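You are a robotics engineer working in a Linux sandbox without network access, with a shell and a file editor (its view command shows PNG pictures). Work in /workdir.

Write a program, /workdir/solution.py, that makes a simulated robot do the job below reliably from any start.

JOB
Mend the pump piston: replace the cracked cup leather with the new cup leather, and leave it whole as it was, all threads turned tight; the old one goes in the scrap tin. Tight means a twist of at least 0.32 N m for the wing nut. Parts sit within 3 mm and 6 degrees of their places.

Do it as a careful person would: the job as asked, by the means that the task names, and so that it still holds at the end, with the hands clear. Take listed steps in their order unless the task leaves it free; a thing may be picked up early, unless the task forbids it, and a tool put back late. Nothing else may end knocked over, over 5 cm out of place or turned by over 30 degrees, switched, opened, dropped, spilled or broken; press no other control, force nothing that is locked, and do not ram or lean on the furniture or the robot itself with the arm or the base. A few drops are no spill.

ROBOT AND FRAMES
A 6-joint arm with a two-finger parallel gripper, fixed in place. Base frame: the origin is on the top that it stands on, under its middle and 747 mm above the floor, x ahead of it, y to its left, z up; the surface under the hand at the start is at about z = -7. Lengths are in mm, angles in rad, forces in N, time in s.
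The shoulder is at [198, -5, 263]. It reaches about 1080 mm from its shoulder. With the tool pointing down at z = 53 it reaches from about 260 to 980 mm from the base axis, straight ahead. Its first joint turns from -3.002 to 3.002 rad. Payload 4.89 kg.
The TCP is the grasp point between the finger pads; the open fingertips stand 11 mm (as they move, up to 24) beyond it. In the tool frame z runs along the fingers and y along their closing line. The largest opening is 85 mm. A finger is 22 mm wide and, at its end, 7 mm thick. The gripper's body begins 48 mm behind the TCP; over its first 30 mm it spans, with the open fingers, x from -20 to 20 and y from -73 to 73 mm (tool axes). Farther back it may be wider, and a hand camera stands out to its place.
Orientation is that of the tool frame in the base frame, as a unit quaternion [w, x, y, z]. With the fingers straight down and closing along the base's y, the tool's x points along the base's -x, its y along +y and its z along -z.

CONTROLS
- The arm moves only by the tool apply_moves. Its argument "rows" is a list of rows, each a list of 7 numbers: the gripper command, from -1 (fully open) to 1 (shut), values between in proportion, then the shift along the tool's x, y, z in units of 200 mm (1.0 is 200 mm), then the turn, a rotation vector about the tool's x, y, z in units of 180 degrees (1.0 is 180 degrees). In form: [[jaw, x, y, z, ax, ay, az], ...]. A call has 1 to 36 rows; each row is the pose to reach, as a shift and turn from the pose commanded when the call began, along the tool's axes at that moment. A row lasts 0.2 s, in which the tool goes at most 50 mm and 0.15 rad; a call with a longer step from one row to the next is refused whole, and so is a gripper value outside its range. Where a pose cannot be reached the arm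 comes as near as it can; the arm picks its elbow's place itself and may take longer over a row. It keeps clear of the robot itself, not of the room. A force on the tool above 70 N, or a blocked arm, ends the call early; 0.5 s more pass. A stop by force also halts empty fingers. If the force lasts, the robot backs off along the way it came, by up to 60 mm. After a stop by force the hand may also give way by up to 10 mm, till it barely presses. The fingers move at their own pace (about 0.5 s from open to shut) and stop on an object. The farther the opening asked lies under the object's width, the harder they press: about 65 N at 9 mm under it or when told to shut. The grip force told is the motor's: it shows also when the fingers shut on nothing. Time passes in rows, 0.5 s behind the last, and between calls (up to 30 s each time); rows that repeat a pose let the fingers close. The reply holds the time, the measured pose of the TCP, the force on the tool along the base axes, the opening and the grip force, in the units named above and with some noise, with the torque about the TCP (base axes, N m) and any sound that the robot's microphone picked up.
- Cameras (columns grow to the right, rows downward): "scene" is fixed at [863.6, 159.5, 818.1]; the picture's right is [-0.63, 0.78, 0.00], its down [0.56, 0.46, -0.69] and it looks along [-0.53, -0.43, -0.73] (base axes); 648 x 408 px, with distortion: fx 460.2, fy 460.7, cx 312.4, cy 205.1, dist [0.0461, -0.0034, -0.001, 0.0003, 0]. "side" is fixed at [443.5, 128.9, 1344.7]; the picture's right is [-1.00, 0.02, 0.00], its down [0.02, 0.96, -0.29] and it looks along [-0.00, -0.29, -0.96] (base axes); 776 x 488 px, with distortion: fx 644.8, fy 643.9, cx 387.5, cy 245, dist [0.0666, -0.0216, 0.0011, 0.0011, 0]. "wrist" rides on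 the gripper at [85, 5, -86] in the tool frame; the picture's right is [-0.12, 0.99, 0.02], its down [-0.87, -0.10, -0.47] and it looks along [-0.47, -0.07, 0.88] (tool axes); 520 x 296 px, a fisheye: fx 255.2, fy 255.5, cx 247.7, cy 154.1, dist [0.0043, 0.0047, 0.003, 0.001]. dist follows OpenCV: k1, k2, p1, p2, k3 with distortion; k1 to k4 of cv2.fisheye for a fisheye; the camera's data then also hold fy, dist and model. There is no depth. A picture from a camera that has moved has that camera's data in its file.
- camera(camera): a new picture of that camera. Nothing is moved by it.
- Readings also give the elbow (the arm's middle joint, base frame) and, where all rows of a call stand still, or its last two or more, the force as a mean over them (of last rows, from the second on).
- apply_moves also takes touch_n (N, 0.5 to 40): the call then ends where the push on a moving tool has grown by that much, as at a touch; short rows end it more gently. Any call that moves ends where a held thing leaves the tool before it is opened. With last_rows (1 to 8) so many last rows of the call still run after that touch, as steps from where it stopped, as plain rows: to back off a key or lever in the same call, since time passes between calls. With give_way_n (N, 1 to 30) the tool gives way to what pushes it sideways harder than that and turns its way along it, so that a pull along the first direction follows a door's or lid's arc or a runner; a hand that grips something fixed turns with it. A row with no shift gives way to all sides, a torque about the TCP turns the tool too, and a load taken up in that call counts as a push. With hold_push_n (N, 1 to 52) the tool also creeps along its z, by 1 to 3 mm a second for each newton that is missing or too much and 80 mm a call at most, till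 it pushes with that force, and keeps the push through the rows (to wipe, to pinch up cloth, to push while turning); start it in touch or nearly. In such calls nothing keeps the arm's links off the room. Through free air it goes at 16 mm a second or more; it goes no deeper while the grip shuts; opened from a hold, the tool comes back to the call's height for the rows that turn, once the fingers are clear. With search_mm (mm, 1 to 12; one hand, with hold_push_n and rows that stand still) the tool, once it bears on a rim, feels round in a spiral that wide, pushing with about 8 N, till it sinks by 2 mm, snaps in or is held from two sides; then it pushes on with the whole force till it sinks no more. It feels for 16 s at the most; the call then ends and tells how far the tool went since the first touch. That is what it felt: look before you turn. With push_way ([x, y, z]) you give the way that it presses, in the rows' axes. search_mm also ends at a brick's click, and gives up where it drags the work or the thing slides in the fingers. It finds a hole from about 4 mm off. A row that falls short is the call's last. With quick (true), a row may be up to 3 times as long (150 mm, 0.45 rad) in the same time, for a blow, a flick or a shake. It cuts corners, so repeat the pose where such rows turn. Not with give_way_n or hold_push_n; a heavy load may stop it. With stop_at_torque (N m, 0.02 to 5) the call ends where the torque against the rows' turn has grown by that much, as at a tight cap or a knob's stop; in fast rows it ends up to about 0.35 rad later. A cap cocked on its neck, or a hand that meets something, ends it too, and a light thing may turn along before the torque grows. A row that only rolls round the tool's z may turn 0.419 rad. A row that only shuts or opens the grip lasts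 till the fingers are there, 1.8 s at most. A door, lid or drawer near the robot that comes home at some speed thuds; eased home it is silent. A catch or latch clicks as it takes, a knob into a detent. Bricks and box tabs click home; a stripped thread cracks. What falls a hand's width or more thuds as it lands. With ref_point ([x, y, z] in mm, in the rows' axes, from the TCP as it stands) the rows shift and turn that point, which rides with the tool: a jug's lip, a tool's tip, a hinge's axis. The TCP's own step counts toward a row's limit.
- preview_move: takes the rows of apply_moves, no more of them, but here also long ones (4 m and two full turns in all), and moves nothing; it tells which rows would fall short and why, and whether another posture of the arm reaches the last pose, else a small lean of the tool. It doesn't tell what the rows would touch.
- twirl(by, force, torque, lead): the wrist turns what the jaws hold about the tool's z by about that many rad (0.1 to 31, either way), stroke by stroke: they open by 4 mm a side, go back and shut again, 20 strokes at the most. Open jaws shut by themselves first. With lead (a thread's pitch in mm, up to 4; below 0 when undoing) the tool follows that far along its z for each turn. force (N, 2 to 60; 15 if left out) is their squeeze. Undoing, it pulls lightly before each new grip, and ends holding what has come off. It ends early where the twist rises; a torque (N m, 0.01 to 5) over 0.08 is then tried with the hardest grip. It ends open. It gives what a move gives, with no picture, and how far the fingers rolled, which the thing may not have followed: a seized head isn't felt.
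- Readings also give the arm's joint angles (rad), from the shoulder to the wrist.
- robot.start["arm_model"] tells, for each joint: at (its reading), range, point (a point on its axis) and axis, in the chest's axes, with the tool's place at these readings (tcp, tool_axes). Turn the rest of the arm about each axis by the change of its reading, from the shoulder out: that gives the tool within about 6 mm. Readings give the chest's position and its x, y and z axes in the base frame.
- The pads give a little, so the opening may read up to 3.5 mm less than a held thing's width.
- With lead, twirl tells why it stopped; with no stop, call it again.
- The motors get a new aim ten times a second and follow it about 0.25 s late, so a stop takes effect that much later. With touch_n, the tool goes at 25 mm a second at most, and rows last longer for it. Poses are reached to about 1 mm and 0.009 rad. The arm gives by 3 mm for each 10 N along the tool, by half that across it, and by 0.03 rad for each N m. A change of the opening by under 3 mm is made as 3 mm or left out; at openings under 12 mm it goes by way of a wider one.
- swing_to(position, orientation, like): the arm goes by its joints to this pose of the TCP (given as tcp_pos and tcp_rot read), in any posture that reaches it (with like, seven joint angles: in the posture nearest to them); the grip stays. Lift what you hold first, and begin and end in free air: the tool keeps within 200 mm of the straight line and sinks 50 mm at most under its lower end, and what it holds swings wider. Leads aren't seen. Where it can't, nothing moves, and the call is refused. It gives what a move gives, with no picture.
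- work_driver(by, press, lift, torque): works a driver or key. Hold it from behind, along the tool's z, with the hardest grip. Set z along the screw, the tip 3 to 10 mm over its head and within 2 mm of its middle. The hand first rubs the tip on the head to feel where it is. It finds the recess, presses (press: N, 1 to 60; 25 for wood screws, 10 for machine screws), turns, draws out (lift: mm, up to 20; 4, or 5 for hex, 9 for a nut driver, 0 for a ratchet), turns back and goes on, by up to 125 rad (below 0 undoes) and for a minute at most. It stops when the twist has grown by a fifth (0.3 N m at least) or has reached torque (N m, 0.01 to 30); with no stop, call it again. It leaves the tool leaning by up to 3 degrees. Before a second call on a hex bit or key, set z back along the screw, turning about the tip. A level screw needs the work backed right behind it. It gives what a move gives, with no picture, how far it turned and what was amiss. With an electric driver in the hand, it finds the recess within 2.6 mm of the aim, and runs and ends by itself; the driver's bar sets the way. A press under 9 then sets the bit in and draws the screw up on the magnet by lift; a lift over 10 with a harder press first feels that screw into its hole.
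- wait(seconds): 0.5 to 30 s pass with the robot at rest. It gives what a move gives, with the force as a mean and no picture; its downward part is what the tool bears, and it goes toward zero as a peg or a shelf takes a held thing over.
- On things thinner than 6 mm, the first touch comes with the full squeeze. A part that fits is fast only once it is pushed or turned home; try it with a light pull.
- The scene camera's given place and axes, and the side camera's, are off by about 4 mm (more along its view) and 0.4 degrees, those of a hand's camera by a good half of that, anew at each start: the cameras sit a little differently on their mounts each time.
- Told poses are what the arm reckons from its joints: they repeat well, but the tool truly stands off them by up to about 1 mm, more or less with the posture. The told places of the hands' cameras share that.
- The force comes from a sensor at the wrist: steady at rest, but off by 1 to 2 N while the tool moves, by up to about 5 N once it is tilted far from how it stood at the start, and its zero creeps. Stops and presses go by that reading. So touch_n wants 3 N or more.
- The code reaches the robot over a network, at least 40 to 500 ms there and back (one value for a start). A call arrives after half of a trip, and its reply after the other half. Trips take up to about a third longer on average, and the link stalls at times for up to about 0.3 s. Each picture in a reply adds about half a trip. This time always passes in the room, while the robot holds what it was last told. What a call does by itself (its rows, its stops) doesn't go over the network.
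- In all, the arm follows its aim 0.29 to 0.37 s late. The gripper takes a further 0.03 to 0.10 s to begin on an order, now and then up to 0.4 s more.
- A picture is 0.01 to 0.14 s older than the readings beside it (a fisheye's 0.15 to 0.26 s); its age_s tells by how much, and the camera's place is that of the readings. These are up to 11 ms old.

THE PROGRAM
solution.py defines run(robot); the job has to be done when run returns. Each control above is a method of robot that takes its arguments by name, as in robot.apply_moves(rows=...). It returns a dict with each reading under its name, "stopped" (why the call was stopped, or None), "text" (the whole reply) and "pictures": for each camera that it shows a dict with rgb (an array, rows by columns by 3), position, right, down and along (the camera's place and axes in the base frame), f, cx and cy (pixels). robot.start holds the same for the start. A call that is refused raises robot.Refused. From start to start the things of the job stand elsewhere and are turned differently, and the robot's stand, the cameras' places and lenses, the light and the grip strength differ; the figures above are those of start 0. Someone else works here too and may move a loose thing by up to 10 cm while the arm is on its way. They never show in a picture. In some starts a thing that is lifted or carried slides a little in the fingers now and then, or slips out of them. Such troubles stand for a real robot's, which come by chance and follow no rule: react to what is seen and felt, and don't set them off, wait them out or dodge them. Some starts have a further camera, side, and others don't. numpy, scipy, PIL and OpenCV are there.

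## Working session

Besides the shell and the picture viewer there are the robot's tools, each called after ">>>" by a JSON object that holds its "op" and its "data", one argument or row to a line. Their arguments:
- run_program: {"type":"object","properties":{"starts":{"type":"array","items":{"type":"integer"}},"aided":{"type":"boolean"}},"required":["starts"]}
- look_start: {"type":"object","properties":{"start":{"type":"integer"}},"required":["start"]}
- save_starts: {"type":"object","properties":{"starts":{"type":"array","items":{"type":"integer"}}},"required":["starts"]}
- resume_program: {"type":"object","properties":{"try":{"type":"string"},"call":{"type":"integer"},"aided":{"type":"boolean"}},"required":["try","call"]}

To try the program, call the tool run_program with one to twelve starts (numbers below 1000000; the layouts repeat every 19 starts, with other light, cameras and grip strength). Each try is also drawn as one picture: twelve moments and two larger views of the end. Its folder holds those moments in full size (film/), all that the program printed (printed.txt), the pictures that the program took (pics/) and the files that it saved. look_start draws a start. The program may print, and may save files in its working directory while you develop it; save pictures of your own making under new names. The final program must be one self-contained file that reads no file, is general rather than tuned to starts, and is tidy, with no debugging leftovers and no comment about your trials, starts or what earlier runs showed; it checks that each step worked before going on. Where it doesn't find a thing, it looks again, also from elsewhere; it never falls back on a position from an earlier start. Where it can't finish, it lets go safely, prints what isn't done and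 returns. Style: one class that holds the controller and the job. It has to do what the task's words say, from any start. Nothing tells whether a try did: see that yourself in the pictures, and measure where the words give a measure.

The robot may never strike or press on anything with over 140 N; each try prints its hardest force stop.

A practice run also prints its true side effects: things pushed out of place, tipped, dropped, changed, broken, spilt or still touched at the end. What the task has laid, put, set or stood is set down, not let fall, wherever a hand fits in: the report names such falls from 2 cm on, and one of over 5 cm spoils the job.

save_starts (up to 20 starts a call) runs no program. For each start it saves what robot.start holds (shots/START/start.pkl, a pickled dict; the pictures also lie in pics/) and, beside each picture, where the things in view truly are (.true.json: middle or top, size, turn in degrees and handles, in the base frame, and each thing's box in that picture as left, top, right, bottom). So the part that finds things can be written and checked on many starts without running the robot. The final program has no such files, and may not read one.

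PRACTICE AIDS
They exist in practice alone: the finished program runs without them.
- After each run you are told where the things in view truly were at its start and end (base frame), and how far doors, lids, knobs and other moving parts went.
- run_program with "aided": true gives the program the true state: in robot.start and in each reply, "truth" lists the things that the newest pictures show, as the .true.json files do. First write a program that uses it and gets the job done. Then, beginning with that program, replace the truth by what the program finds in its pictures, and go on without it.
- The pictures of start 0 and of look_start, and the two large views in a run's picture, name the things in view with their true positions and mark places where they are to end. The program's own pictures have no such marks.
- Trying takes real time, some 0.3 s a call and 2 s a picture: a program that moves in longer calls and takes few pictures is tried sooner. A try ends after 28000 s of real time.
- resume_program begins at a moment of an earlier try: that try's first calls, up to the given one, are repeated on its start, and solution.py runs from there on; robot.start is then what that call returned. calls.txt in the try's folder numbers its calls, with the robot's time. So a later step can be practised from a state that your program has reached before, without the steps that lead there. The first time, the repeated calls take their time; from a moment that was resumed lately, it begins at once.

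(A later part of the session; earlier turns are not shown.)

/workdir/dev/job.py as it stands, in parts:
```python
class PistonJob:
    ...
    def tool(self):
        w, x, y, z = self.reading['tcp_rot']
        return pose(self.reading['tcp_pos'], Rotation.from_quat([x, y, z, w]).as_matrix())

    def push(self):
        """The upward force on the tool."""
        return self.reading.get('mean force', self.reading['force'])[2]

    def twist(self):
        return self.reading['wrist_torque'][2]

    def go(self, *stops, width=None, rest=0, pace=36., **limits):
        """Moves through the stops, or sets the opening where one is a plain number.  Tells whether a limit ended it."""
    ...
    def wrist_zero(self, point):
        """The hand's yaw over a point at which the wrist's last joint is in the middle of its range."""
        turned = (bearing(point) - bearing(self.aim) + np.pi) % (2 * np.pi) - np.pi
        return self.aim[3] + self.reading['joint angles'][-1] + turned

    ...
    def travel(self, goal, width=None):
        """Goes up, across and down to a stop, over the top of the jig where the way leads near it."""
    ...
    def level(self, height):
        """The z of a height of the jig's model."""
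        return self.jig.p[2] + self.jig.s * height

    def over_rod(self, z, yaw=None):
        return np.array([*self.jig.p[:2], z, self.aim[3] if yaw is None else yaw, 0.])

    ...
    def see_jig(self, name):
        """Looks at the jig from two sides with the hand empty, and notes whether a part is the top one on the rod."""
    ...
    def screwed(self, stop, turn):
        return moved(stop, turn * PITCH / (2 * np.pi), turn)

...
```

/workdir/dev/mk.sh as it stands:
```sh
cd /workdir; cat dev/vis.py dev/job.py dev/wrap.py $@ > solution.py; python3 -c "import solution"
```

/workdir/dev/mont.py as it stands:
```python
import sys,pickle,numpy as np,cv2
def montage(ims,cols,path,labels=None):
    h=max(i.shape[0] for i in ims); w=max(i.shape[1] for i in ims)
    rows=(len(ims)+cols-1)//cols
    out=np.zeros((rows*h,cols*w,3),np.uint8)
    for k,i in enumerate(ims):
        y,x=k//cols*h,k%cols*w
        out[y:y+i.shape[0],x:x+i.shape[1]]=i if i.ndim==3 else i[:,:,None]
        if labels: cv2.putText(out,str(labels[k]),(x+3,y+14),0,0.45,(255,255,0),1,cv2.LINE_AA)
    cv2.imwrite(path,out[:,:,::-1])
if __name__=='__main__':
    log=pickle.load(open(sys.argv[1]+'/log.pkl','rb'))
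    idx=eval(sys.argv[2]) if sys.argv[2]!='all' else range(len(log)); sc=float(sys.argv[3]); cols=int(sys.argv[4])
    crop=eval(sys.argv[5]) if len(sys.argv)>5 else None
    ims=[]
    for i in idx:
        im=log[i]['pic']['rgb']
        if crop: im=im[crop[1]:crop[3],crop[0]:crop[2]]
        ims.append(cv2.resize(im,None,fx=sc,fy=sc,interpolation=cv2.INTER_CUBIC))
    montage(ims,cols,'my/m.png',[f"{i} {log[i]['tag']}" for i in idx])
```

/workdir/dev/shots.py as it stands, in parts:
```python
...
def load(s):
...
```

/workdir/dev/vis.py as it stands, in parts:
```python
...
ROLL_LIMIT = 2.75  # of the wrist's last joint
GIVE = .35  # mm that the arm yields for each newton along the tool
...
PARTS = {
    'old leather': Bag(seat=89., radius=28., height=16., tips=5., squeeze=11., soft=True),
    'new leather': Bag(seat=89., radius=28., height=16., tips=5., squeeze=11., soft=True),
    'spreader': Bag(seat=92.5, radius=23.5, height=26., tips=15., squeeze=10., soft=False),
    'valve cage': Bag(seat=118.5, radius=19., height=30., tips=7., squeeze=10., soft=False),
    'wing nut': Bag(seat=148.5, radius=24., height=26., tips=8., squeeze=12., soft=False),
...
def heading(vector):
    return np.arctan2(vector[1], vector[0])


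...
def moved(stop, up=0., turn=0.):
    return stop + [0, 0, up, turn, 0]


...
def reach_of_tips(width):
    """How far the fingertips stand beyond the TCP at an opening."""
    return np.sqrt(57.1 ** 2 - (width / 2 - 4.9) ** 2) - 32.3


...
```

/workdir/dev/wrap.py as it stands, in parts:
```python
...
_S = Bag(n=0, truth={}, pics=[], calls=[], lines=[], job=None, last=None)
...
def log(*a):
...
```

```bash
cd /workdir && sed -n '/STEP old leather/,$p' runs/020_start78/trace.txt | grep '^#' | cut -c1-170; sed -n '/ started /,$p' runs/020_start78/trace.txt | cut -c1-150 | head -50
```

```text
#91 STEP old leather scrap | old leather [519 -300] z83 y-136 t0
#95 see jig old leather True <[518.9 -299.8 -4.69] y44.0 t0.0 s0.982 sc0.45> 0.45 169.2 103.9 [0.31 -0.30 0.00] | old leather [519 -300] z83 y-136 t0 | piston jig [519 -3
#99 closed old leather <[0.23 0.00 25.6] y180.0 t179.9 s0.982> | old leather [519 -300] z83 y-136 t0
#102 held old leather <[0.74 -0.00 25.8] y-180.0 t179.6 s0.982> 0.66 [0.51 -0.00 0.17] | old leather [249 -234] z275 y-101 t0
#102 tin <[254.8 -240.4 17.3] y20.0 t0.0 sc0.78> | scrap tin [253 -238] z-3 y-163 t0
#104 held old leather <[0.14 -0.03 25.9] y-180.0 t179.6 s0.982> 0.69 [-0.60 -0.02 0.11] | old leather [255 -241] z45 y-101 t0
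#105 set down old leather True 1.06 | old leather [255 -242] z2 y-101 t0
#109 tin after <[252.8 -238.4 17.3] y20.0 t0.0 sc0.76> | scrap tin [253 -238] z-3 y-164 t0
#109 STEP new leather put_on | new leather [667 -183] z7 y-128 t0
#113 see part new leather <[667.0 -182.3 5.85] y-45.1 t0.6 s0.982 sc0.82> | new leather [667 -183] z7 y-128 t0
#116 closed new leather <[0.03 0.00 27.3] y180.0 t180.0 s0.982> | new leather [667 -182] z7 y-128 t0
#119 held new leather <[0.13 -0.20 26.6] y-180.0 t179.7 s0.982> 0.61 [0.10 -0.20 -0.69] | new leather [519 -300] z168 y-128 t0
#119 over rod 0.65 [0.29 -0.13 0.00]
#120 aimed [0 0] [0.08 0.13 0.53]
#122 slid new leather 0.01 | new leather [519 -300] z83 y-128 t0
#127 see jig new leather True <[519.2 -299.8 -4.69] y43.8 t0.0 s0.982 sc0.66> 0.66 329.3 195.9 [0.28 0.06 0.00] | new leather [519 -300] z83 y-128 t0 | piston jig [519 -3
#127 STEP spreader put_on | spreader [474 -131] z-3 y-136 t0
#131 see part spreader <[473.5 -130.7 -2.47] y0.5 t0.0 s0.982 sc0.82> | spreader [474 -131] z-3 y-136 t0
#134 closed spreader <[0.48 0.00 37.5] y-160.5 t179.7 s0.982> | spreader [474 -131] z-3 y-136 t0
#137 held spreader <[-0.49 -0.03 37.8] y-160.5 t179.4 s0.982> 0.87 [-0.97 -0.03 0.30] | spreader [520 -300] z166 y-136 t0
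#137 over rod 0.64 [-0.13 0.10 0.00]
#138 aimed [0 0] [-0.11 -0.18 -0.58]
#140 slid spreader 0.74 | spreader [519 -301] z87 y-136 t0
#145 see jig spreader True <[519.2 -299.7 -4.69] y44.0 t0.0 s0.982 sc0.60> 0.60 293.0 197.2 [0.01 0.06 0.00] | spreader [519 -301] z87 y-136 t0 | piston jig [519 -300] z-
#145 STEP valve cage put_on | valve cage [579 -136] z-3 y-106 t0
#149 see part valve cage <[578.8 -135.3 -3.42] y0.0 t0.0 s0.982 sc0.75> | valve cage [579 -136] z-3 y-106 t0
#152 closed valve cage <[0.00 0.00 30.8] y-175.1 t179.7 s0.982> | valve cage [579 -136] z-3 y-106 t0
#155 held valve cage <[-0.67 -0.10 31.0] y-175.1 t179.9 s0.982> 0.85 [-0.67 -0.10 0.18] | valve cage [520 -300] z167 y-106 t0
#155 over rod 0.65 [0.03 -0.32 0.00]
#156 aimed [0 0] [0.38 -0.32 0.29]
#158 slid valve cage -0.11 | valve cage [519 -300] z113 y-106 t0
#163 see jig valve cage True <[519.1 -300.0 -4.69] y43.7 t0.0 s0.982 sc0.59> 0.59 324.3 193.5 [-0.05 -0.31 0.00] | valve cage [519 -300] z113 y-106 t0 | piston jig [519 -
#163 STEP wing nut screw_on | wing nut [694 -305] z-3 y-45 t0
#167 see part wing nut <[693.6 -305.0 -3.40] y134.8 t0.0 s0.982 sc0.65> | wing nut [694 -305] z-3 y-45 t0
#170 closed wing nut <[0.13 0.00 30.1] y90.2 t179.7 s0.982> | wing nut [694 -305] z-3 y-45 t0
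#173 held wing nut <[0.06 -0.12 29.9] y89.9 t179.5 s0.982> 0.61 [-0.08 -0.12 -0.25] | wing nut [520 -300] z167 y15 t0
#173 over rod 0.59 [0.15 -0.15 0.00]
#175 nut touch True -3.37
#179 pull 7.88 177.6 | wing nut [520 -300] z148 y71 t0
#185 see jig wing nut True <[519.4 -300.0 -4.69] y43.8 t0.0 s0.982 sc0.49> 0.67 203.2 236.6 [0.30 -0.02 0.00] | wing nut [520 -300] z148 y71 t0 | piston jig [520 -300] z-
#185 started <[519.5 -299.8 147.6] y70.9 t0.0 s0.982 sc0.67> | wing nut [520 -300] z148 y71 t0
#189 closed wing nut <[-0.05 0.00 30.6] y89.9 t180.0 s0.982> | wing nut [520 -300] z148 y71 t0
#222 see jig wing nut True <[519.6 -300.3 -4.69] y39.2 t0.0 s0.982 sc0.55> 0.65 410.2 296.1 [0.13 -0.29 0.00] | wing nut [520 -300] z142 y-136 t0 | piston jig [520 -300] 
#222 tight 0.62 <[519.7 -299.9 141.1] y43.9 t0.0 s0.982 sc0.65> -0.04 | piston jig [520 -300] z-3 y-139 t0 | wing nut [520 -300] z142 y-136 t0
#185 started <[519.5 -299.8 147.6] y70.9 t0.0 s0.982 sc0.67> | wing nut [520 -300] z148 y71 t0
   186 t386 travel r7 p[520.5 -300.2 207.7] y-19.2 j-0.49 F[0.07 0.37 -0.19] T[-0.10 0.05 0.01] w85.3 g0  
   187 t388 travel r4 p[520.1 -300.4 199.5] y-19.2 j-0.49 F[-0.10 0.20 0.40] T[-0.07 0.01 0.03] w65.1 g0  
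   188 t390 grip r2 p[519.5 -299.9 177.7] y-19.2 j-0.49 F[0.30 0.10 0.30] T[-0.03 0.07 0.01] w65.1 g0  
   189 t392 close r3 p[519.4 -299.9 178.2] y-19.2 j-0.49 F[-0.20 0.63 1.27] T[-0.04 0.04 0.01] w46.8 g87  
#189 closed wing nut <[-0.05 0.00 30.6] y89.9 t180.0 s0.982> | wing nut [520 -300] z148 y71 t0
   190 t394 screw_on r4 p[519.4 -299.9 178.0] y-76.0 j0.50 F[-2.50 3.20 15.2] T[0.02 0.17 0.03] w46.8 g88  
   191 t398 screw_on r13 p[519.4 -300.0 177.6] y-255.9 j-2.64 F[0.03 0.24 0.23] T[-0.01 0.05 0.02] w46.8 g88  
   192 t400 screw_on r9 p[519.8 -300.0 177.0] y-76.0 j0.50 F[-2.70 3.20 15.0] T[0.02 0.14 0.05] w46.8 g88  
   193 t405 screw_on r13 p[519.8 -300.0 176.8] y-256.2 j-2.63 F[0.11 0.36 0.54] T[-0.06 0.05 -0.01] w46.8 g88  
   194 t408 screw_on r9 p[519.9 -300.2 176.1] y-76.0 j0.50 F[-2.60 2.50 12.2] T[0.04 0.07 0.02] w46.8 g88  
   195 t412 screw_on r13 p[519.9 -300.3 175.8] y-256.0 j-2.64 F[0.40 0.19 0.49] T[-0.03 0.10 -0.01] w46.8 g88  
   196 t414 screw_on r9 p[519.8 -300.0 175.0] y-75.9 j0.50 F[-2.70 2.70 12.2] T[0.07 0.11 0.03] w46.8 g88  
   197 t419 screw_on r13 p[519.8 -300.0 175.1] y-256.4 j-2.63 F[0.09 0.51 0.49] T[-0.10 0.04 0.00] w46.8 g88  
   198 t421 screw_on r9 p[519.9 -300.2 174.6] y-76.1 j0.50 F[-2.30 2.60 12.3] T[0.04 0.12 0.04] w46.8 g88  
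   199 t426 screw_on r13 p[519.7 -300.2 174.4] y-256.0 j-2.64 F[0.04 0.23 0.78] T[-0.01 0.03 0.00] w46.8 g87  
   200 t428 screw_on r9 p[519.9 -299.8 173.6] y-76.0 j0.50 F[-3.30 3.10 12.1] T[0.00 0.08 0.04] w46.8 g88  
   201 t433 screw_on r13 p[519.9 -299.8 173.5] y-256.0 j-2.64 F[0.00 0.29 0.36] T[0.00 0.04 0.00] w46.8 g88  
   202 t435 screw_on r9 p[519.9 -299.9 172.7] y-75.8 j0.50 F[-2.90 2.90 12.4] T[0.07 0.07 0.03] w46.8 g88  
   203 t440 screw_on r13 p[519.9 -300.0 172.6] y-256.4 j-2.63 F[-0.14 0.27 0.58] T[-0.07 -0.01 0.00] w46.8 g88  
   204 t442 screw_on r9 p[519.9 -299.8 171.9] y-76.0 j0.50 F[-3.10 3.00 12.3] T[0.02 0.08 0.03] w46.8 g87  
   205 t447 screw_on r13 p[519.9 -299.9 171.8] y-256.1 j-2.64 F[0.03 0.16 0.53] T[0.04 0.09 0.01] w46.8 g88  
   206 t449 screw_on r9 p[519.9 -299.7 171.0] y-76.0 j0.50 F[-2.30 3.20 12.4] T[-0.01 0.16 0.05] w46.8 g88  
   207 t454 screw_on r13 p[519.9 -299.8 170.9] y-256.0 j-2.64 F[0.39 0.23 0.38] T[-0.01 0.10 0.03] w46.8 g88  
   208 t456 screw_on r9 p[519.9 -300.4 170.2] y-20.0 j-0.48 F[1.20 -1.00 0.40] T[0.10 -0.30 -0.08] w46.8 g88 stopped in row 9: the torque grew by the 
   209 t458 screw_on r5 p[520.4 -300.8 170.2] y-14.3 j-0.58 F[-2.12 3.22 22.9] T[-0.14 0.18 -0.08] w46.8 g88  
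   210 t459 screw_on r4 p[520.5 -300.8 170.3] y-19.7 j-0.48 F[-3.99 1.43 23.1] T[0.18 -0.10 0.18] w46.8 g88  
   211 t461 screw_on r4 p[520.7 -301.1 170.3] y-25.4 j-0.38 F[-2.01 3.01 23.1] T[-0.05 0.02 0.30] w46.8 g87  
   212 t463 screw_on r4 p[521.4 -301.4 169.8] y-30.9 j-0.28 F[-0.64 -0.58 22.5] T[-0.44 0.66 0.06] w46.8 g88  
   213 t464 screw_on r4 p[521.3 -301.7 169.7] y-36.5 j-0.19 F[0.01 1.03 22.5] T[-0.51 0.42 0.44] w46.8 g87  
   214 t466 screw_on r4 p[521.6 -301.5 169.6] y-41.9 j-0.09 F[-0.12 0.01 22.3] T[0.69 -0.29 0.41] w46.8 g87  
   215 t468 screw_on r4 p[521.9 -301.3 169.5] y-47.5 j0.01 F[-0.17 0.10 22.5] T[-0.03 -0.33 0.63] w46.8 g88  
   216 t469 screw_on r3 p[520.4 -300.2 169.9] y-46.9 j-0.00 F[2.40 -0.10 0.10] T[-0.10 -0.22 0.06] w46.8 g87  
   217 t471 release r2 p[520.0 -300.1 170.7] y-46.8 j-0.01 F[0.38 0.02 -0.53] T[-0.01 0.02 -0.01] w60.9 g0  
   218 t472 travel r5 p[519.8 -300.0 207.4] y-46.8 j-0.01 F[0.32 0.32 -0.26] T[-0.05 0.06 -0.01] w85.3 g0  
   219 t474 look_round r3 p[519.8 -300.0 207.4] y-24.8 j-0.39 F[0.30 0.40 -0.50] T[-0.07 0.05 -0.03] w85.3 g0  
   221 t477 look_round r10 p[519.6 -300.0 207.6] y-205.0 j2.75 F[0.30 -0.10 -0.30] T[0.01 0.04 0.00] w85.3 g0  
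#222 see jig wing nut True <[519.6 -300.3 -4.69] y39.2 t0.0 s0.982 sc0.55> 0.65 410.2 296.1 [0.13 -0.29 0.00] | wing nut [520 -300] z142 y-136 t0 | pi
#222 tight 0.62 <[519.7 -299.9 141.1] y43.9 t0.0 s0.982 sc0.65> -0.04 | piston jig [520 -300] z-3 y-139 t0 | wing nut [520 -300] z142 y-136 t0
cpu 15
```

```bash
cd /workdir && for s in 79 81 85; do echo == $s; grep -E '^#' runs/020_start$s/trace.txt | grep -E 'TROUBLE|SLID|slid|nut touch|see jig|tight|aimed' | sed -e 's/see jig \(.*\) \(True\|False\) <\([^>]*\)>.*/see \1 \2 \3/' | cut -c1-110 | awk '{printf "%s; ", $0} END {print ""}' | sed -e 's/ | [a-z ]*\[[^]]*\] z[-0-9]* y[-0-9]* t[0-9]*//g'; done
```

```text
== 79
#22 see wing nut True [230.6 -489.5 1.97] y14.7 t0.0 s0.980 sc0.51; #69 see valve cage True [230.5 -489.5 -1.67] y15.5 t0.0 s0.980 sc0.55; #83 see spreader True [230.8 -489.5 -1.67] y15.1 t0.0 s0.980 sc0.54; #97 see old leather True [230.5 -489.5 -1.67] y15.4 t0.0 s0.980 sc0.44; #122 aimed [0 0] [-0.06 0.23 -0.33]; #124 slid new leather -1.21; #129 see new leather True [230.6 -489.5 -1.67] y14.9 t0.0 s0.980 sc0.58; #140 aimed [0 0] [-0.66 -0.09 -0.02]; #142 slid spreader 0.07; #147 see spreader True [230.9 -489.7 -1.67] y15.3 t0.0 s0.980 sc0.54; #158 aimed [0 0] [-0.50 -0.16 -0.52]; #160 slid valve cage -0.32; #165 see valve cage True [230.5 -489.9 -1.67] y15.0 t0.0 s0.980 sc0.55; #177 nut touch True -0.96; #187 see wing nut True [230.6 -490.9 -1.67] y14.7 t0.0 s0.980 sc0.49; #225 TROUBLE stopped in row 4: the held thing left the tool; the commanded pose is now the measured one wing n; #236 see wing nut True [229.4 -490.2 -1.67] y13.1 t0.0 s0.980 sc0.49; #287 nut touch True -2.03; #297 see wing nut True [229.0 -490.2 -1.85] y13.1 t0.0 s0.980 sc0.49; #324 TROUBLE stopped in row 7: the held thing left the tool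; the commanded pose is now the measured one wing n; #335 see wing nut True [228.5 -485.8 -1.85] y-14.9 t0.0 s0.980 sc0.49; #380 nut touch True -2.34; #390 see wing nut True [228.8 -485.9 -2.12] y-15.0 t0.0 s0.980 sc0.49; #425 TROUBLE stopped in row 4: the held thing left the tool; the commanded pose is now the measured one wing n; 
== 81
#22 see wing nut True [335.1 -463.9 -6.11] y76.5 t0.0 s0.950 sc0.51; #84 see valve cage True [335.6 -463.9 -6.78] y74.4 t0.0 s0.950 sc0.53; #98 see spreader True [335.4 -464.1 -6.78] y73.2 t0.0 s0.950 sc0.52; #112 see old leather True [334.7 -464.0 -6.78] y73.0 t0.0 s0.950 sc0.48; #119 SLID 0.35 0.47; #137 aimed [0 0] [-0.00 0.34 -0.07]; #139 slid new leather -1.49; #144 see new leather True [334.6 -464.3 -6.78] y73.2 t0.0 s0.950 sc0.57; #155 aimed [0 0] [-0.55 -0.20 0.24]; #156 slid spreader 62.5; #159 aimed [1 0] [-0.44 0.17 0.06]; #161 slid spreader -0.56; #166 see spreader True [334.6 -464.3 -6.78] y73.4 t0.0 s0.950 sc0.60; #177 aimed [0 0] [-0.34 -0.11 -0.26]; #178 slid valve cage 36.8; #181 aimed [1 0] [-0.07 -0.11 0.54]; #182 slid valve cage 37.0; #185 aimed [-1 0] [0.09 0.14 0.29]; #186 slid valve cage 34.1; #191 see valve cage True [334.8 -463.8 -6.78] y73.1 t0.0 s0.950 sc0.54; #201 SLID 0.55 0.63; #203 nut touch True 0.48; #212 nut touch True -0.50; #222 see wing nut True [334.4 -463.9 -6.78] y73.0 t0.0 s0.950 sc0.45; #261 see wing nut True [333.8 -463.3 -6.78] y88.5 t0.0 s0.950 sc0.48; #261 tight 0.77 <[334.2 -463.1 134.6] y72.6 t0.0 s0.950 sc0.55> 0.24 | win; 
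== 85
#22 see wing nut True [500.4 -218.3 -6.01] y117.2 t0.0 s0.923 sc0.57; #68 see valve cage True [500.7 -218.0 -5.85] y119.7 t0.0 s0.923 sc0.59; #82 see spreader True [500.8 -217.8 -5.85] y119.6 t0.0 s0.923 sc0.65; #96 see old leather True [500.9 -217.8 -5.85] y119.7 t0.0 s0.923 sc0.56; #121 aimed [0 0] [0.08 -0.73 0.66]; #123 slid new leather -1.11; #128 see new leather True [501.3 -218.2 -5.85] y119.6 t0.0 s0.923 sc0.72; #139 aimed [0 0] [-0.08 -0.24 -0.17]; #141 slid spreader -0.07; #146 see spreader True [501.3 -218.1 -5.85] y119.5 t0.0 s0.923 sc0.66; #157 aimed [0 0] [0.27 -0.13 0.02]; #159 slid valve cage -0.22; #164 see valve cage True [501.6 -218.6 -5.85] y119.7 t0.0 s0.923 sc0.63; #176 nut touch True -3.35; #186 see wing nut True [501.7 -218.7 -5.85] y119.5 t0.0 s0.923 sc0.57; #223 see wing nut True [502.0 -218.2 -5.85] y103.8 t0.0 s0.923 sc0.56; #223 tight 0.59 <[502.0 -217.9 131.3] y94.9 t0.0 s0.923 sc0.57> 0.11 | win; 
```

```bash
cd /workdir && sed -n '/^   208 /,/#225/p' runs/020_start79/trace.txt | cut -c1-140; echo; sed -n '/^   317 /,/#324/p' runs/020_start79/trace.txt | cut -c1-140; echo 81; sed -n '/^   243 /,/^   256/p' runs/020_start81/trace.txt | cut -c1-140;  echo 85; sed -n '/^   207 /,/^   218/p' runs/020_start85/trace.txt | cut -c1-140; echo; sed -n '/^#176 /,/#191/p' runs/020_start81/trace.txt | cut -c1-140;
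```

```text
   208 t433 screw_on r9 p[230.7 -490.5 174.8] y-114.7 j0.50 F[-0.30 3.80 12.4] T[0.05 -0.05 0.01] w47.2 g39  
   209 t437 screw_on r13 p[230.4 -490.9 174.9] y65.5 j-2.64 F[0.36 0.32 -0.22] T[0.06 0.00 -0.02] w47.2 g39  
   210 t439 screw_on r9 p[230.7 -490.8 174.0] y-114.5 j0.50 F[1.30 6.10 13.0] T[0.00 0.03 0.00] w47.2 g39  
   211 t443 screw_on r13 p[230.8 -490.8 173.8] y65.3 j-2.64 F[0.20 0.54 0.22] T[-0.10 -0.04 0.02] w47.2 g39  
   212 t446 screw_on r9 p[230.4 -491.2 173.3] y-114.5 j0.50 F[-1.00 4.00 12.1] T[0.00 0.03 0.00] w47.2 g39  
   213 t450 screw_on r13 p[230.5 -491.0 173.3] y65.3 j-2.64 F[-0.20 0.57 0.17] T[-0.02 0.03 0.01] w47.2 g38  
   214 t452 screw_on r9 p[230.5 -490.8 172.4] y-114.4 j0.50 F[-0.10 4.40 12.3] T[0.00 0.00 0.02] w47.2 g39  
   215 t456 screw_on r13 p[230.5 -490.7 172.4] y65.4 j-2.64 F[-0.19 0.38 0.58] T[0.14 0.35 -0.02] w47.2 g39  
   216 t458 screw_on r9 p[230.4 -491.7 170.1] y27.3 j-1.97 F[0.00 -0.20 -0.10] T[0.05 -0.11 -0.29] w47.2 g39 stopped in row 5: the torque gr
   217 t459 screw_on r5 p[230.5 -491.6 169.9] y27.7 j-1.98 F[-2.69 4.74 21.3] T[-0.02 0.02 -0.03] w47.2 g39  
   218 t461 screw_on r4 p[230.5 -491.7 169.6] y22.7 j-1.89 F[-2.74 4.92 20.1] T[-0.02 0.06 0.29] w47.2 g39  
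   219 t462 screw_on r4 p[230.9 -492.0 169.1] y17.2 j-1.80 F[-1.91 2.74 17.4] T[-0.04 0.02 0.40] w47.2 g39  
   220 t464 screw_on r4 p[230.9 -492.2 167.5] y11.4 j-1.70 F[-0.26 1.10 15.4] T[-0.02 -0.06 0.35] w47.2 g39  
   221 t465 screw_on r4 p[231.1 -492.2 166.1] y5.4 j-1.59 F[-0.27 0.32 11.8] T[-0.13 -0.04 0.32] w47.2 g39  
   222 t467 screw_on r4 p[231.2 -492.1 165.1] y-0.3 j-1.49 F[-0.10 -0.77 9.81] T[-0.11 -0.03 0.16] w46.5 g39  
   223 t468 screw_on r4 p[231.1 -492.3 164.7] y-6.7 j-1.38 F[0.67 -1.35 7.14] T[-0.19 0.05 -0.10] w45.1 g35  
   224 t470 screw_on r4 p[231.1 -492.1 164.2] y-12.7 j-1.27 F[0.19 -1.79 6.34] T[0.05 -0.05 -0.33] w43.8 g36  
   225 t472 screw_on r4 p[231.2 -491.5 163.6] y-18.2 j-1.18 F[-0.11 0.48 5.40] T[-0.02 -0.04 -0.09] w38.5 g11 stopped in row 4: the held thi
#225 TROUBLE stopped in row 4: the held thing left the tool; the commanded pose is now the measured one wing nut | wing nut [230 -490] z144 

   317 t680 screw_on r13 p[229.0 -489.8 175.4] y65.5 j-2.64 F[0.85 0.09 0.13] T[-0.03 0.04 0.01] w47.2 g39  
   318 t682 screw_on r9 p[228.7 -490.4 174.8] y-114.5 j0.50 F[-0.90 2.10 14.2] T[-0.02 0.09 0.02] w47.2 g39  
   319 t686 screw_on r13 p[228.8 -490.0 174.6] y65.5 j-2.64 F[-0.06 0.48 -0.26] T[-0.08 -0.02 0.03] w47.2 g38  
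   320 t689 screw_on r9 p[228.7 -490.5 173.7] y-114.5 j0.50 F[-2.10 1.50 12.1] T[0.01 -0.02 0.02] w47.2 g38  
   321 t693 screw_on r13 p[228.9 -489.8 173.5] y65.5 j-2.64 F[0.15 0.79 0.12] T[-0.08 0.01 0.01] w47.2 g39  
   322 t695 screw_on r9 p[228.6 -490.5 172.6] y-114.4 j0.50 F[-2.90 1.10 11.6] T[0.12 -0.07 0.03] w47.2 g38  
   323 t699 screw_on r13 p[229.1 -489.6 172.8] y65.5 j-2.64 F[0.13 1.04 -0.35] T[0.08 0.42 -0.08] w47.2 g38  
   324 t702 screw_on r9 p[229.0 -489.2 167.1] y-64.7 j-0.37 F[0.20 0.40 0.60] T[-0.05 -0.02 0.00] w34.6 g0 stopped in row 7: the held thing 
#324 TROUBLE stopped in row 7: the held thing left the tool; the commanded pose is now the measured one wing nut | wing nut [228 -486] z144 
81
   243 t494 screw_on r9 p[334.6 -463.6 167.5] y-102.6 j0.50 F[-1.20 3.30 13.8] T[-0.05 0.21 0.04] w45.9 g83  
   244 t498 screw_on r13 p[334.7 -463.4 167.5] y77.7 j-2.64 F[1.72 -0.41 1.48] T[0.03 0.05 0.00] w45.9 g83  
   245 t501 screw_on r9 p[334.6 -463.6 166.8] y-102.3 j0.50 F[0.70 2.80 13.8] T[0.02 0.25 0.04] w45.9 g83  
   246 t505 screw_on r13 p[334.5 -463.2 167.0] y77.5 j-2.64 F[1.29 -0.24 1.07] T[0.02 0.02 0.04] w45.9 g83  
   247 t507 screw_on r9 p[334.5 -463.7 166.3] y-102.2 j0.50 F[-0.10 4.10 16.2] T[0.07 0.18 0.05] w45.9 g83  
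   248 t512 screw_on r13 p[334.3 -463.7 165.8] y77.7 j-2.65 F[0.84 -0.51 1.53] T[0.11 0.05 0.05] w45.9 g83  
   249 t514 screw_on r9 p[334.9 -463.0 165.4] y-102.3 j0.50 F[2.60 5.90 13.6] T[0.04 0.46 0.04] w45.9 g83  
   250 t518 screw_on r13 p[334.3 -463.6 165.2] y77.3 j-2.64 F[1.36 -0.14 1.60] T[0.00 0.05 0.06] w45.9 g83  
   251 t521 screw_on r9 p[334.6 -463.1 164.3] y-102.3 j0.50 F[2.30 7.30 16.1] T[-0.14 0.24 0.04] w45.9 g83  
   252 t525 screw_on r13 p[334.5 -463.8 164.2] y77.7 j-2.64 F[1.36 -0.43 1.50] T[-0.04 -0.03 0.02] w45.9 g82  
   253 t527 screw_on r9 p[333.7 -463.2 162.8] y-15.2 j-1.02 F[-0.50 -0.60 1.20] T[-0.03 -0.15 -0.41] w45.9 g83 stopped in row 7: the torque 
   254 t529 screw_on r5 p[333.9 -462.8 162.7] y-14.0 j-1.04 F[-1.90 6.87 25.2] T[0.55 0.14 -0.08] w45.9 g82  
   255 t530 screw_on r4 p[334.1 -462.8 162.2] y-18.3 j-0.97 F[-2.07 6.30 23.4] T[0.09 0.08 0.78] w45.9 g82  
   256 t532 screw_on r3 p[334.0 -462.9 162.3] y-18.3 j-0.97 F[-0.80 0.20 1.20] T[0.02 -0.23 -0.30] w45.9 g83  
85
   207 t432 screw_on r9 p[501.4 -218.7 161.3] y-70.7 j0.50 F[-2.30 2.30 13.9] T[0.02 0.11 0.07] w44.8 g42  
   208 t436 screw_on r13 p[501.3 -218.5 161.6] y-250.7 j-2.64 F[-0.23 0.22 1.04] T[-0.01 -0.23 0.06] w44.8 g42  
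   209 t438 screw_on r9 p[501.7 -219.0 161.2] y39.9 j-1.43 F[-1.10 0.80 0.30] T[-1.06 -0.92 -0.09] w44.8 g42 stopped in row 6: the torque gr
   210 t440 screw_on r5 p[502.7 -219.7 160.7] y41.5 j-1.46 F[-2.74 0.80 25.1] T[-0.41 -0.35 0.04] w44.8 g42  
   211 t442 screw_on r4 p[503.8 -220.0 160.6] y36.7 j-1.38 F[-0.75 1.05 24.8] T[0.51 0.60 0.32] w44.8 g42  
   212 t443 screw_on r4 p[503.5 -220.2 160.5] y31.0 j-1.28 F[-0.19 0.33 24.8] T[0.56 0.57 0.41] w44.8 g42  
   213 t445 screw_on r4 p[503.3 -220.4 160.5] y25.4 j-1.18 F[-0.29 0.29 24.6] T[-0.54 -0.40 0.43] w44.8 g42  
   214 t446 screw_on r4 p[503.6 -220.2 160.4] y19.5 j-1.07 F[-0.36 0.54 24.7] T[-0.44 -0.23 0.45] w44.8 g42  
   215 t448 screw_on r4 p[503.4 -220.4 160.4] y14.0 j-0.98 F[-0.21 0.34 24.7] T[0.02 0.18 0.47] w44.8 g42  
   216 t450 screw_on r4 p[503.6 -220.5 160.3] y8.0 j-0.87 F[-1.29 -0.53 24.5] T[-0.29 -0.11 0.36] w44.8 g41  
   217 t451 screw_on r4 p[503.4 -220.8 160.3] y2.4 j-0.78 F[-0.65 0.26 24.7] T[0.24 0.22 0.61] w44.8 g42  
   218 t452 screw_on r3 p[501.9 -217.9 160.7] y3.3 j-0.79 F[-0.20 0.40 0.40] T[-1.10 -0.31 -0.03] w44.8 g42  

#176 held valve cage <[0.57 -0.15 30.8] y145.2 t179.2 s0.950> 0.37 [0.18 -0.15 0.60] | valve cage [335 -464] z159 y-107 t0
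#176 over rod 0.60 [-0.64 0.23 0.00]
   177 t342 put_on r4 p[334.8 -464.6 179.8] y-34.8 j-0.68 F[0.40 0.00 0.00] T[-0.01 0.05 0.02] w35.7 g68  
#177 aimed [0 0] [-0.34 -0.11 -0.26]
   178 t344 put_on r5 p[335.0 -464.6 173.4] y-34.8 j-0.68 F[0.20 0.10 0.10] T[0.02 0.02 0.01] w35.7 g67 stopped in row 5: the force on the t
#178 slid valve cage 36.8 | valve cage [335 -465] z144 y-107 t0
   179 t346 travel r4 p[335.1 -464.4 190.2] y-34.8 j-0.68 F[0.14 0.18 -0.05] T[-0.01 0.01 -0.02] w35.7 g67  
#180 held valve cage <[0.10 -0.15 30.9] y145.2 t179.3 s0.950> 0.41 [-0.47 -0.00 0.10] | valve cage [335 -464] z160 y-107 t0
#180 over rod 0.61 [-0.14 0.46 0.00]
   181 t347 put_on r4 p[335.5 -464.9 180.7] y-34.8 j-0.68 F[0.20 0.40 0.20] T[-0.06 0.03 0.01] w35.7 g67  
#181 aimed [1 0] [-0.07 -0.11 0.54]
   182 t349 put_on r5 p[335.7 -464.7 173.7] y-34.8 j-0.68 F[-0.30 0.80 0.40] T[-0.01 0.00 0.01] w35.7 g67 stopped in row 5: the force on the
#182 slid valve cage 37.0 | valve cage [336 -465] z144 y-107 t0
   183 t351 travel r4 p[334.6 -464.0 190.1] y-34.8 j-0.68 F[0.18 0.03 -0.08] T[0.04 0.03 0.02] w35.7 g68  
#184 held valve cage <[-0.14 -0.11 31.0] y145.2 t179.2 s0.950> 0.43 [-0.24 0.04 0.15] | valve cage [335 -464] z160 y-107 t0
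#184 over rod 0.60 [-0.15 0.42 0.00]
   185 t352 put_on r4 p[333.8 -463.4 180.6] y-34.8 j-0.68 F[0.30 0.20 0.20] T[-0.01 0.05 0.02] w35.7 g67  
#185 aimed [-1 0] [0.09 0.14 0.29]
   186 t354 put_on r5 p[334.3 -463.5 171.0] y-34.8 j-0.68 F[0.60 -0.10 0.70] T[0.01 0.00 0.01] w35.7 g68 stopped in row 5: the force on the 
#186 slid valve cage 34.1 | valve cage [335 -463] z141 y-107 t0
   187 t356 release r2 p[333.1 -463.6 171.0] y-34.8 j-0.68 F[0.13 0.24 0.93] T[0.00 0.04 0.02] w50.4 g0  
   188 t357 travel r4 p[334.6 -464.2 200.7] y-34.8 j-0.68 F[-0.55 0.21 0.36] T[-0.04 -0.11 0.00] w85.2 g0  
   190 t360 look_round r10 p[334.6 -464.3 200.5] y-215.0 j2.46 F[-0.30 -0.40 0.20] T[0.05 -0.06 0.01] w85.2 g0  
#191 see jig valve cage True <[334.8 -463.8 -6.78] y73.1 t0.0 s0.950 sc0.54> 0.54 277.4 175.1 [0.24 0.52 0.00] | valve cage [336 -464] z106 
```

```bash
cd /workdir && for s in 78 79 80 81 82 84 85 86 87 88 92; do echo -n "$s: "; grep -m5 -E ' unscrew r' runs/019_start$s/trace.txt | tail -4 | sed -e 's/.* p\[[^ ]* [^ ]* \([^]]*\)\] y\([^ ]*\) .*F\[[^ ]* [^ ]* \([^]]*\)\] T\[[^ ]* [^ ]* \([^]]*\)\] \(w[^ ]* g[0-9]*\).*/z\1 y\2 F\3 T\4 \5;/' | tr '\n' ' '; echo; done; python3 - <<'E'
import pickle
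L=pickle.load(open('/workdir/runs/020_start79/log.pkl','rb')) if False else None
E
cat dev/dbg.py
```

```text
78: z171.7 y-46.9 F27.5 T-0.09 w46.8 g85; z171.7 y-41.0 F25.9 T-0.44 w46.8 g85; z171.8 y-33.4 F26.6 T-0.05 w46.8 g85; z172.1 y-255.9 F2.40 T-0.04 w46.8 g85; 
79: z172.0 y-74.9 F22.1 T0.01 w47.2 g38; z171.8 y-68.2 F21.5 T-0.07 w47.2 g39; z171.6 y-61.1 F20.2 T-0.06 w47.2 g39; z171.8 y65.6 F-6.50 T-0.02 w47.2 g39; 
80: z160.2 y-63.5 F27.9 T0.03 w44.3 g94; z160.2 y-56.7 F28.7 T-0.04 w44.3 g94; z160.2 y-50.1 F28.8 T-0.03 w44.3 g94; z160.7 y-254.6 F0.90 T-0.03 w44.3 g94; 
81: z165.3 y-193.8 F27.4 T-0.01 w45.9 g83; z165.3 y-187.3 F28.2 T-0.07 w45.9 g82; z165.3 y-180.3 F27.6 T-0.04 w45.9 g83; z165.9 y-8.0 F27.5 T-0.04 w45.9 g82; 
82: z167.6 y-69.6 F27.2 T0.00 w46.4 g50; z167.1 y-63.3 F25.8 T-0.40 w46.4 g50; z167.1 y-55.9 F24.1 T-0.02 w46.4 g50; z167.8 y-266.4 F0.70 T-0.03 w46.4 g50; 
84: z162.7 y-46.5 F27.8 T0.03 w45.5 g74; z162.7 y-40.7 F27.1 T-0.44 w45.5 g75; z162.7 y-33.1 F26.8 T-0.02 w45.5 g75; z163.0 y-227.2 F26.5 T-0.04 w45.5 g75; 
85: z162.2 y-152.9 F29.1 T0.02 w44.8 g42; z162.5 y-146.9 F27.5 T-0.51 w44.8 g42; z162.5 y-139.1 F27.4 T-0.06 w44.8 g42; z163.0 y18.8 F28.0 T-0.06 w44.8 g42; 
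86: z171.4 y-117.2 F26.4 T0.01 w46.9 g94; z171.4 y-110.5 F29.1 T-0.05 w46.9 g94; z171.2 y-103.6 F29.0 T-0.06 w46.9 g93; z172.0 y58.6 F0.90 T-0.05 w46.9 g93; 
87: z162.0 y-135.8 F30.1 T0.02 w45.5 g34; z161.7 y-130.2 F30.1 T-0.48 w45.5 g34; z161.7 y-122.4 F27.6 T-0.03 w45.5 g34; z161.8 y52.5 F27.4 T-0.03 w45.5 g34; 
88: z175.4 y-149.1 F28.7 T0.00 w47.6 g65; z175.4 y-143.3 F28.6 T-0.57 w47.6 g65; z175.4 y-135.3 F29.1 T-0.07 w47.6 g65; z176.0 y28.0 F29.2 T-0.07 w47.6 g65; 
92: z166.7 y-90.3 F25.3 T-0.01 w47.3 g54; z166.0 y-84.2 F22.6 T-0.31 w47.3 g54; z165.8 y-76.6 F21.3 T-0.05 w47.3 g54; z166.3 y-268.9 F22.6 T-0.05 w47.3 g54; 
import sys; sys.path.insert(0,'/workdir/dev')
import numpy as np,cv2
from mont import montage
import vis
from vis import *
def tool_of(e):
    w,x,y,z=e['rot']; return pose(e['tcp'],Rotation.from_quat([x,y,z,w]).as_matrix())
def V(e,mount=np.zeros(6)): return hand_view(e['pic'],tool_of(e),e['width'],mount)
def draw(view,items,zoom=3,half=None,centre=None,mask=False):
    im=view.rgb.copy()
    if mask: im[view.clear<.5]+=[0,0,60]
    im=cv2.resize(im.clip(0,255).astype(np.uint8),None,fx=zoom,fy=zoom,interpolation=cv2.INTER_CUBIC)
    allp=[]
    for shape,at in items:
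        pts=outline(view,shape,at)[:,:3]; px=(project(view,place(at,pts))+.5)*zoom-.5; allp.append(px)
        for q in px: cv2.circle(im,tuple(int(v) for v in np.round(q*16)),14,(0,255,255),-1,cv2.LINE_AA,4)
    if half:
        c=(project(view,np.array(centre,float))*zoom) if centre is not None else np.vstack(allp).mean(0)
        im=cv2.getRectSubPix(im,(int(2*half*zoom),int(2*half*zoom)),(int(c[0])+.5,int(c[1])+.5))
    return im
import pickle,glob
def run_log(name):
    return pickle.load(open(glob.glob(f'/workdir/runs/*{name}/log.pkl')[-1],'rb'))
def W(e): return V(e,e['mount'])
```

```bash
cd /workdir && cat > dev/res.py <<'E'
def _load(job, run):
    import glob, re
    p = np.array(job.reading['tcp_pos'])
    st = pickle.load(open('/workdir/runs/%s.pkl' % run, 'rb'))
    for v in st['survey']:
        v.rgb = v.rgb.astype(np.float32); v.clear = v.clear.astype(np.float32)
    return st
def _pick(job, runs):
    sts = [_load(job, r) for r in runs]
    st = min(sts, key=lambda s: np.linalg.norm(s['jig'].p[:2] - np.array(job.reading['tcp_pos'][:2])))
    for k, v in st.items():
        if k not in ('aim', 'told', 'width'): setattr(job, k, v)
def _row(job, tag=''):
    n, j, c = _S.truth['wing nut'], _S.truth['piston jig'], _S.truth['valve cage']
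    r = job.reading
    print(tag, 'y%.1f z%.1f F%.0f T%.2f w%.1f g%.0f | nut %s jig %s cage %s' % (np.degrees(heading(job.tool().R[:, 1])) - 90, r['tcp_pos'][2], job.push(), job.twist(), r['gripper_width'], r['finger_force'], n['yaw'], j['yaw'], c['yaw']))
E
cat > dev/x1.py <<'E'
def _dev(job):
    _pick(job, ['020_start79/state_165', '020_start85/state_164', '020_start81/state_191'])
    job.go(70., rest=1)
    nut = job.see_jig('wing nut')
    print('nut height', nut.p[2] - job.level(PARTS['wing nut'].seat))
    top = job.wrist_zero(job.jig.p) + ROLL_LIMIT
    yaw = top - (top - heading(nut.R[:, 0])) % np.pi
    width = 12.5
    goal = job.over_rod(nut.p[2] + 13.4 * job.jig.s + reach_of_tips(width), yaw)
    job.travel(moved(goal, 20), width=width)
    job.go(moved(goal, 4), rest=2); _row(job, 'free')
    job.go(moved(goal, -6), pace=2, touch_n=4)
    print('touch', job.aim[2] - goal[2])
    job.go(moved(job.aim, -40 * GIVE), pace=4, rest=2); _row(job, 'pressed')
    t0 = job.twist()
    step = .2
    for k in range(50):
        job.go(job.screwed(job.aim, -step), rest=2); _row(job)
        if job.twist() - t0 > .15: step = .05
        if job.twist() - t0 > .7 or job.reading['joint angles'][-1] > 2.7: break
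    job.robot.camera(camera='wrist')
    for k in range(26):
        job.go(job.screwed(job.aim, .06), rest=2); _row(job, 'back')
E
sh dev/mk.sh dev/res.py dev/x1.py; ls runs/020_start{79,85,81}/state*
```

```text
runs/020_start79/state_111.pkl
runs/020_start79/state_129.pkl
runs/020_start79/state_147.pkl
runs/020_start79/state_165.pkl
runs/020_start79/state_18.pkl
runs/020_start79/state_225.pkl
runs/020_start79/state_324.pkl
runs/020_start79/state_425.pkl
runs/020_start79/state_65.pkl
runs/020_start79/state_79.pkl
runs/020_start79/state_93.pkl
runs/020_start81/state_108.pkl
runs/020_start81/state_126.pkl
runs/020_start81/state_144.pkl
runs/020_start81/state_166.pkl
runs/020_start81/state_18.pkl
runs/020_start81/state_191.pkl
runs/020_start81/state_80.pkl
runs/020_start81/state_94.pkl
runs/020_start85/state_110.pkl
runs/020_start85/state_128.pkl
runs/020_start85/state_146.pkl
runs/020_start85/state_164.pkl
runs/020_start85/state_18.pkl
runs/020_start85/state_64.pkl
runs/020_start85/state_78.pkl
runs/020_start85/state_92.pkl
```

>>> {"op": "resume_program", "data": {
  "try": "runs/020_start79",
  "call": 215,
  "aided": true
}}

```text
start 79: the program ran to its end; ended at 506 s after 32 calls; force stops 0; side effects: pp nut is still touched; picture: runs/021_start79/film.png
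truly, at the start (base frame, mm): piston jig middle [230.0, -489.0, 77.0], turned -165.0 degrees; piston plate middle [230.0, -489.0, 81.0], turned -165.0 degrees; cup leather middle [267.0, -243.0, 17.0], turned -55.0 degrees; brass spreader middle [230.0, -489.0, 102.0], turned -165.0 degrees; valve cage middle [230.0, -489.0, 130.0], turned -165.0 degrees; wing nut middle [230.0, -489.0, 157.0], turned -165.0 degrees; cracked cup leather middle [230.0, -489.0, 93.0], turned -165.0 degrees; scrap tin top [223.0, -736.0, 3.0], turned -118.0 degrees
truly, at the end (base frame, mm): piston jig middle [230.0, -493.0, 77.0], turned -167.0 degrees; piston plate middle [230.0, -494.0, 81.0], turned -167.0 degrees; cup leather middle [230.0, -494.0, 93.0], turned -58.0 degrees; brass spreader middle [231.0, -494.0, 102.0], turned 163.0 degrees; valve cage middle [230.0, -494.0, 129.0], turned -137.0 degrees; wing nut middle [230.0, -493.0, 157.0], turned -94.0 degrees; cracked cup leather middle [227.0, -738.0, 11.0], turned -50.0 degrees; scrap tin top [223.0, -736.0, 3.0], turned -118.0 degrees; spares board middle [253.0, -277.0, 4.0], turned -67.0 degrees; scrap tin middle [223.0, -736.0, 15.0], turned -118.0 degrees; pump piston leaflet middle [539.0, -717.0, 130.0], turned -103.0 degrees
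nut height -0.3315935480233918
free y-24.0 z185.5 F-0 T0.00 w11.9 g0 | nut -24.0 jig -165.0 cage -134.0
touch 0.6934673366834261
pressed y-24.0 z181.8 F35 T0.02 w13.3 g3 | nut -24.0 jig -165.0 cage -134.0
 y-35.3 z181.7 F35 T0.00 w12.9 g3 | nut -36.0 jig -165.0 cage -134.0
 y-46.8 z181.7 F34 T0.05 w12.9 g3 | nut -47.0 jig -165.0 cage -134.0
 y-58.0 z181.7 F34 T0.08 w12.2 g2 | nut -58.0 jig -165.0 cage -134.0
 y-69.2 z181.6 F34 T0.16 w12.2 g1 | nut -69.0 jig -165.0 cage -134.0
 y-80.8 z181.6 F34 T0.21 w12.2 g1 | nut -79.0 jig -165.0 cage -134.0
 y-83.7 z181.6 F34 T0.21 w12.2 g2 | nut -79.0 jig -165.0 cage -134.0
 y-86.5 z181.6 F34 T0.22 w12.2 g2 | nut -79.0 jig -165.0 cage -134.0
 y-89.2 z181.7 F34 T0.24 w12.2 g2 | nut -80.0 jig -165.0 cage -134.0
 y-92.3 z181.7 F33 T0.20 w12.2 g1 | nut -80.0 jig -165.0 cage -134.0
 y-95.1 z181.7 F34 T0.27 w12.9 g2 | nut -80.0 jig -165.0 cage -134.0
 y-98.0 z181.7 F33 T0.18 w13.3 g4 | nut -80.0 jig -165.0 cage -135.0
 y-100.7 z181.7 F33 T0.24 w14.0 g19 | nut -81.0 jig -165.0 cage -135.0
 y-103.0 z181.7 F33 T0.47 w14.0 g18 | nut -83.0 jig -165.0 cage -135.0
 y-105.7 z181.7 F33 T0.58 w14.3 g18 | nut -85.0 jig -165.0 cage -135.0
 y-108.7 z181.7 F33 T0.65 w14.3 g19 | nut -88.0 jig -165.0 cage -135.0
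 y-111.4 z181.7 F32 T0.63 w14.3 g19 | nut -91.0 jig -166.0 cage -135.0
 y-114.1 z181.7 F32 T0.74 w14.3 g19 | nut -93.0 jig -167.0 cage -136.0
back y-111.9 z181.4 F31 T0.08 w14.0 g19 | nut -93.0 jig -167.0 cage -136.0
back y-108.6 z181.6 F32 T-0.04 w11.9 g8 | nut -94.0 jig -167.0 cage -137.0
back y-105.8 z181.6 F33 T-0.20 w11.2 g5 | nut -94.0 jig -167.0 cage -137.0
Traceback (most recent call last):
  File "solution.py", line 1187, in run
    _dev(_S.job)
    ~~~~^^^^^^^^
  File "solution.py", line 1234, in _dev
    job.go(job.screwed(job.aim, .06), rest=2); _row(job, 'back')
    ~~~~~~^^^^^^^^^^^^^^^^^^^^^^^^^^^^^^^^^^^
  File "solution.py", line 479, in go
    if self.send(path[:count], limits):
       ~~~~~~~~~^^^^^^^^^^^^^^^^^^^^^^
  File "solution.py", line 507, in send
    raise RuntimeError(why or 'the arm fell short')
RuntimeError: stopped in row 4: the held thing left the tool; the commanded pose is now the measured one
```

```bash
cd /workdir && python3 - <<'E'
s=open('dev/x1.py').read()
s=s.replace("""        job.go(job.screwed(job.aim, .06), rest=2); _row(job, 'back')""","""        try: job.go(job.screwed(job.aim, .06), rest=2)
        except RuntimeError: pass
        if k > 8: _row(job, 'back')""").replace("job.go(job.screwed(job.aim, -step), rest=2); _row(job)","job.go(job.screwed(job.aim, -step), rest=2)").replace("    job.robot.camera","    _row(job, 'end'); job.robot.camera")
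open('dev/x1.py','w').write(s)
E
sh dev/mk.sh dev/res.py dev/x1.py
```

```text
(no output)
```

>>> {"op": "resume_program", "data": {
  "try": "runs/020_start79",
  "call": 215,
  "aided": true
}}

```text
start 79: the program ran to its end; ended at 539 s after 54 calls; force stops 0; side effects: pp nut is still touched; picture: runs/022_start79/film.png
truly, at the start (base frame, mm): piston jig middle [230.0, -489.0, 77.0], turned -165.0 degrees; piston plate middle [230.0, -489.0, 81.0], turned -165.0 degrees; cup leather middle [267.0, -243.0, 17.0], turned -55.0 degrees; brass spreader middle [230.0, -489.0, 102.0], turned -165.0 degrees; valve cage middle [230.0, -489.0, 130.0], turned -165.0 degrees; wing nut middle [230.0, -489.0, 157.0], turned -165.0 degrees; cracked cup leather middle [230.0, -489.0, 93.0], turned -165.0 degrees; scrap tin top [223.0, -736.0, 3.0], turned -118.0 degrees
truly, at the end (base frame, mm): piston jig middle [230.0, -494.0, 77.0], turned -167.0 degrees; piston plate middle [230.0, -495.0, 81.0], turned -167.0 degrees; cup leather middle [230.0, -495.0, 93.0], turned -58.0 degrees; brass spreader middle [231.0, -495.0, 102.0], turned 163.0 degrees; valve cage middle [230.0, -494.0, 129.0], turned -136.0 degrees; wing nut middle [230.0, -494.0, 157.0], turned -46.0 degrees; cracked cup leather middle [227.0, -738.0, 11.0], turned -50.0 degrees; scrap tin top [223.0, -736.0, 3.0], turned -118.0 degrees; spares board middle [253.0, -277.0, 4.0], turned -67.0 degrees; scrap tin middle [223.0, -736.0, 15.0], turned -118.0 degrees; pump piston leaflet middle [539.0, -717.0, 130.0], turned -103.0 degrees
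nut height -0.4040712012438519
free y-24.0 z185.3 F-0 T-0.01 w11.9 g0 | nut -24.0 jig -165.0 cage -134.0
touch 0.874371859296474
pressed y-24.0 z182.0 F34 T0.00 w12.2 g2 | nut -24.0 jig -165.0 cage -134.0
end y-114.1 z181.6 F33 T0.74 w14.3 g17 | nut -93.0 jig -167.0 cage -137.0
back y-81.5 z181.8 F32 T-0.23 w12.2 g2 | nut -93.0 jig -167.0 cage -136.0
back y-78.3 z181.8 F33 T-0.25 w12.2 g2 | nut -93.0 jig -167.0 cage -136.0
back y-74.9 z181.9 F32 T-0.50 w13.3 g31 | nut -93.0 jig -167.0 cage -136.0
back y-71.6 z181.7 F33 T-0.51 w14.3 g19 | nut -92.0 jig -167.0 cage -136.0
back y-68.2 z181.7 F33 T-0.55 w14.3 g19 | nut -89.0 jig -167.0 cage -136.0
back y-64.8 z181.7 F33 T-0.44 w14.3 g19 | nut -85.0 jig -167.0 cage -136.0
back y-61.1 z181.7 F32 T-0.34 w14.3 g19 | nut -82.0 jig -167.0 cage -136.0
back y-57.5 z181.7 F32 T-0.29 w14.3 g19 | nut -78.0 jig -167.0 cage -136.0
back y-54.0 z181.7 F33 T-0.25 w14.3 g19 | nut -74.0 jig -167.0 cage -136.0
back y-50.6 z181.7 F32 T-0.19 w14.3 g19 | nut -71.0 jig -167.0 cage -136.0
back y-46.8 z181.7 F33 T-0.15 w14.0 g19 | nut -67.0 jig -167.0 cage -136.0
back y-43.5 z181.8 F33 T-0.13 w14.0 g19 | nut -64.0 jig -167.0 cage -136.0
back y-40.0 z181.8 F33 T-0.09 w14.0 g18 | nut -60.0 jig -167.0 cage -136.0
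back y-36.4 z181.8 F33 T-0.08 w14.0 g18 | nut -56.0 jig -167.0 cage -136.0
back y-32.8 z181.8 F33 T-0.09 w14.0 g18 | nut -53.0 jig -167.0 cage -136.0
back y-29.8 z181.8 F33 T-0.06 w14.0 g18 | nut -49.0 jig -167.0 cage -136.0
back y-26.2 z181.9 F33 T-0.08 w14.0 g18 | nut -46.0 jig -167.0 cage -136.0
```

```bash
cd /workdir && cat > dev/x2.py <<'E'
def _dev(job):
    _pick(job, ['020_start79/state_18', '020_start85/state_18', '020_start81/state_18'])
    job.go(70., rest=1)
    nut = job.see_jig('wing nut')
    top = job.wrist_zero(job.jig.p) + 1
    yaw = top - (top - heading(nut.R[:, 0])) % np.pi
    width = 12.5
    goal = job.over_rod(nut.p[2] + 13.4 * job.jig.s + reach_of_tips(width), yaw)
    job.travel(moved(goal, 25), width=width)
    job.go(moved(goal, 8), rest=2); _row(job, 'free')
    job.go(moved(goal, -8), pace=2, touch_n=4)
    print('touch', job.aim[2] - goal[2])
    job.go(moved(job.aim, -50 * GIVE), pace=4, rest=2); _row(job, 'pressed')
    def step(a):
        try: job.go(job.screwed(job.aim, a), rest=2)
        except RuntimeError: job.go(rest=2)
        n, j = _S.truth['wing nut'], _S.truth['piston jig']
        print('%d/%d:%.2f' % (n['yaw'] - j['yaw'], j['yaw'], job.twist()), end=' ')
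    for k in range(22): step(.05)
    for k in range(4): step(.2)
    print(); _row(job)
    for k in range(4): step(-.2)
    for k in range(40):
        step(-.06)
        if job.twist() > .75: break
    print(); _row(job)
    for k in range(28): step(.06)
E
sh dev/mk.sh dev/res.py dev/x2.py
```

```text
(no output)
```

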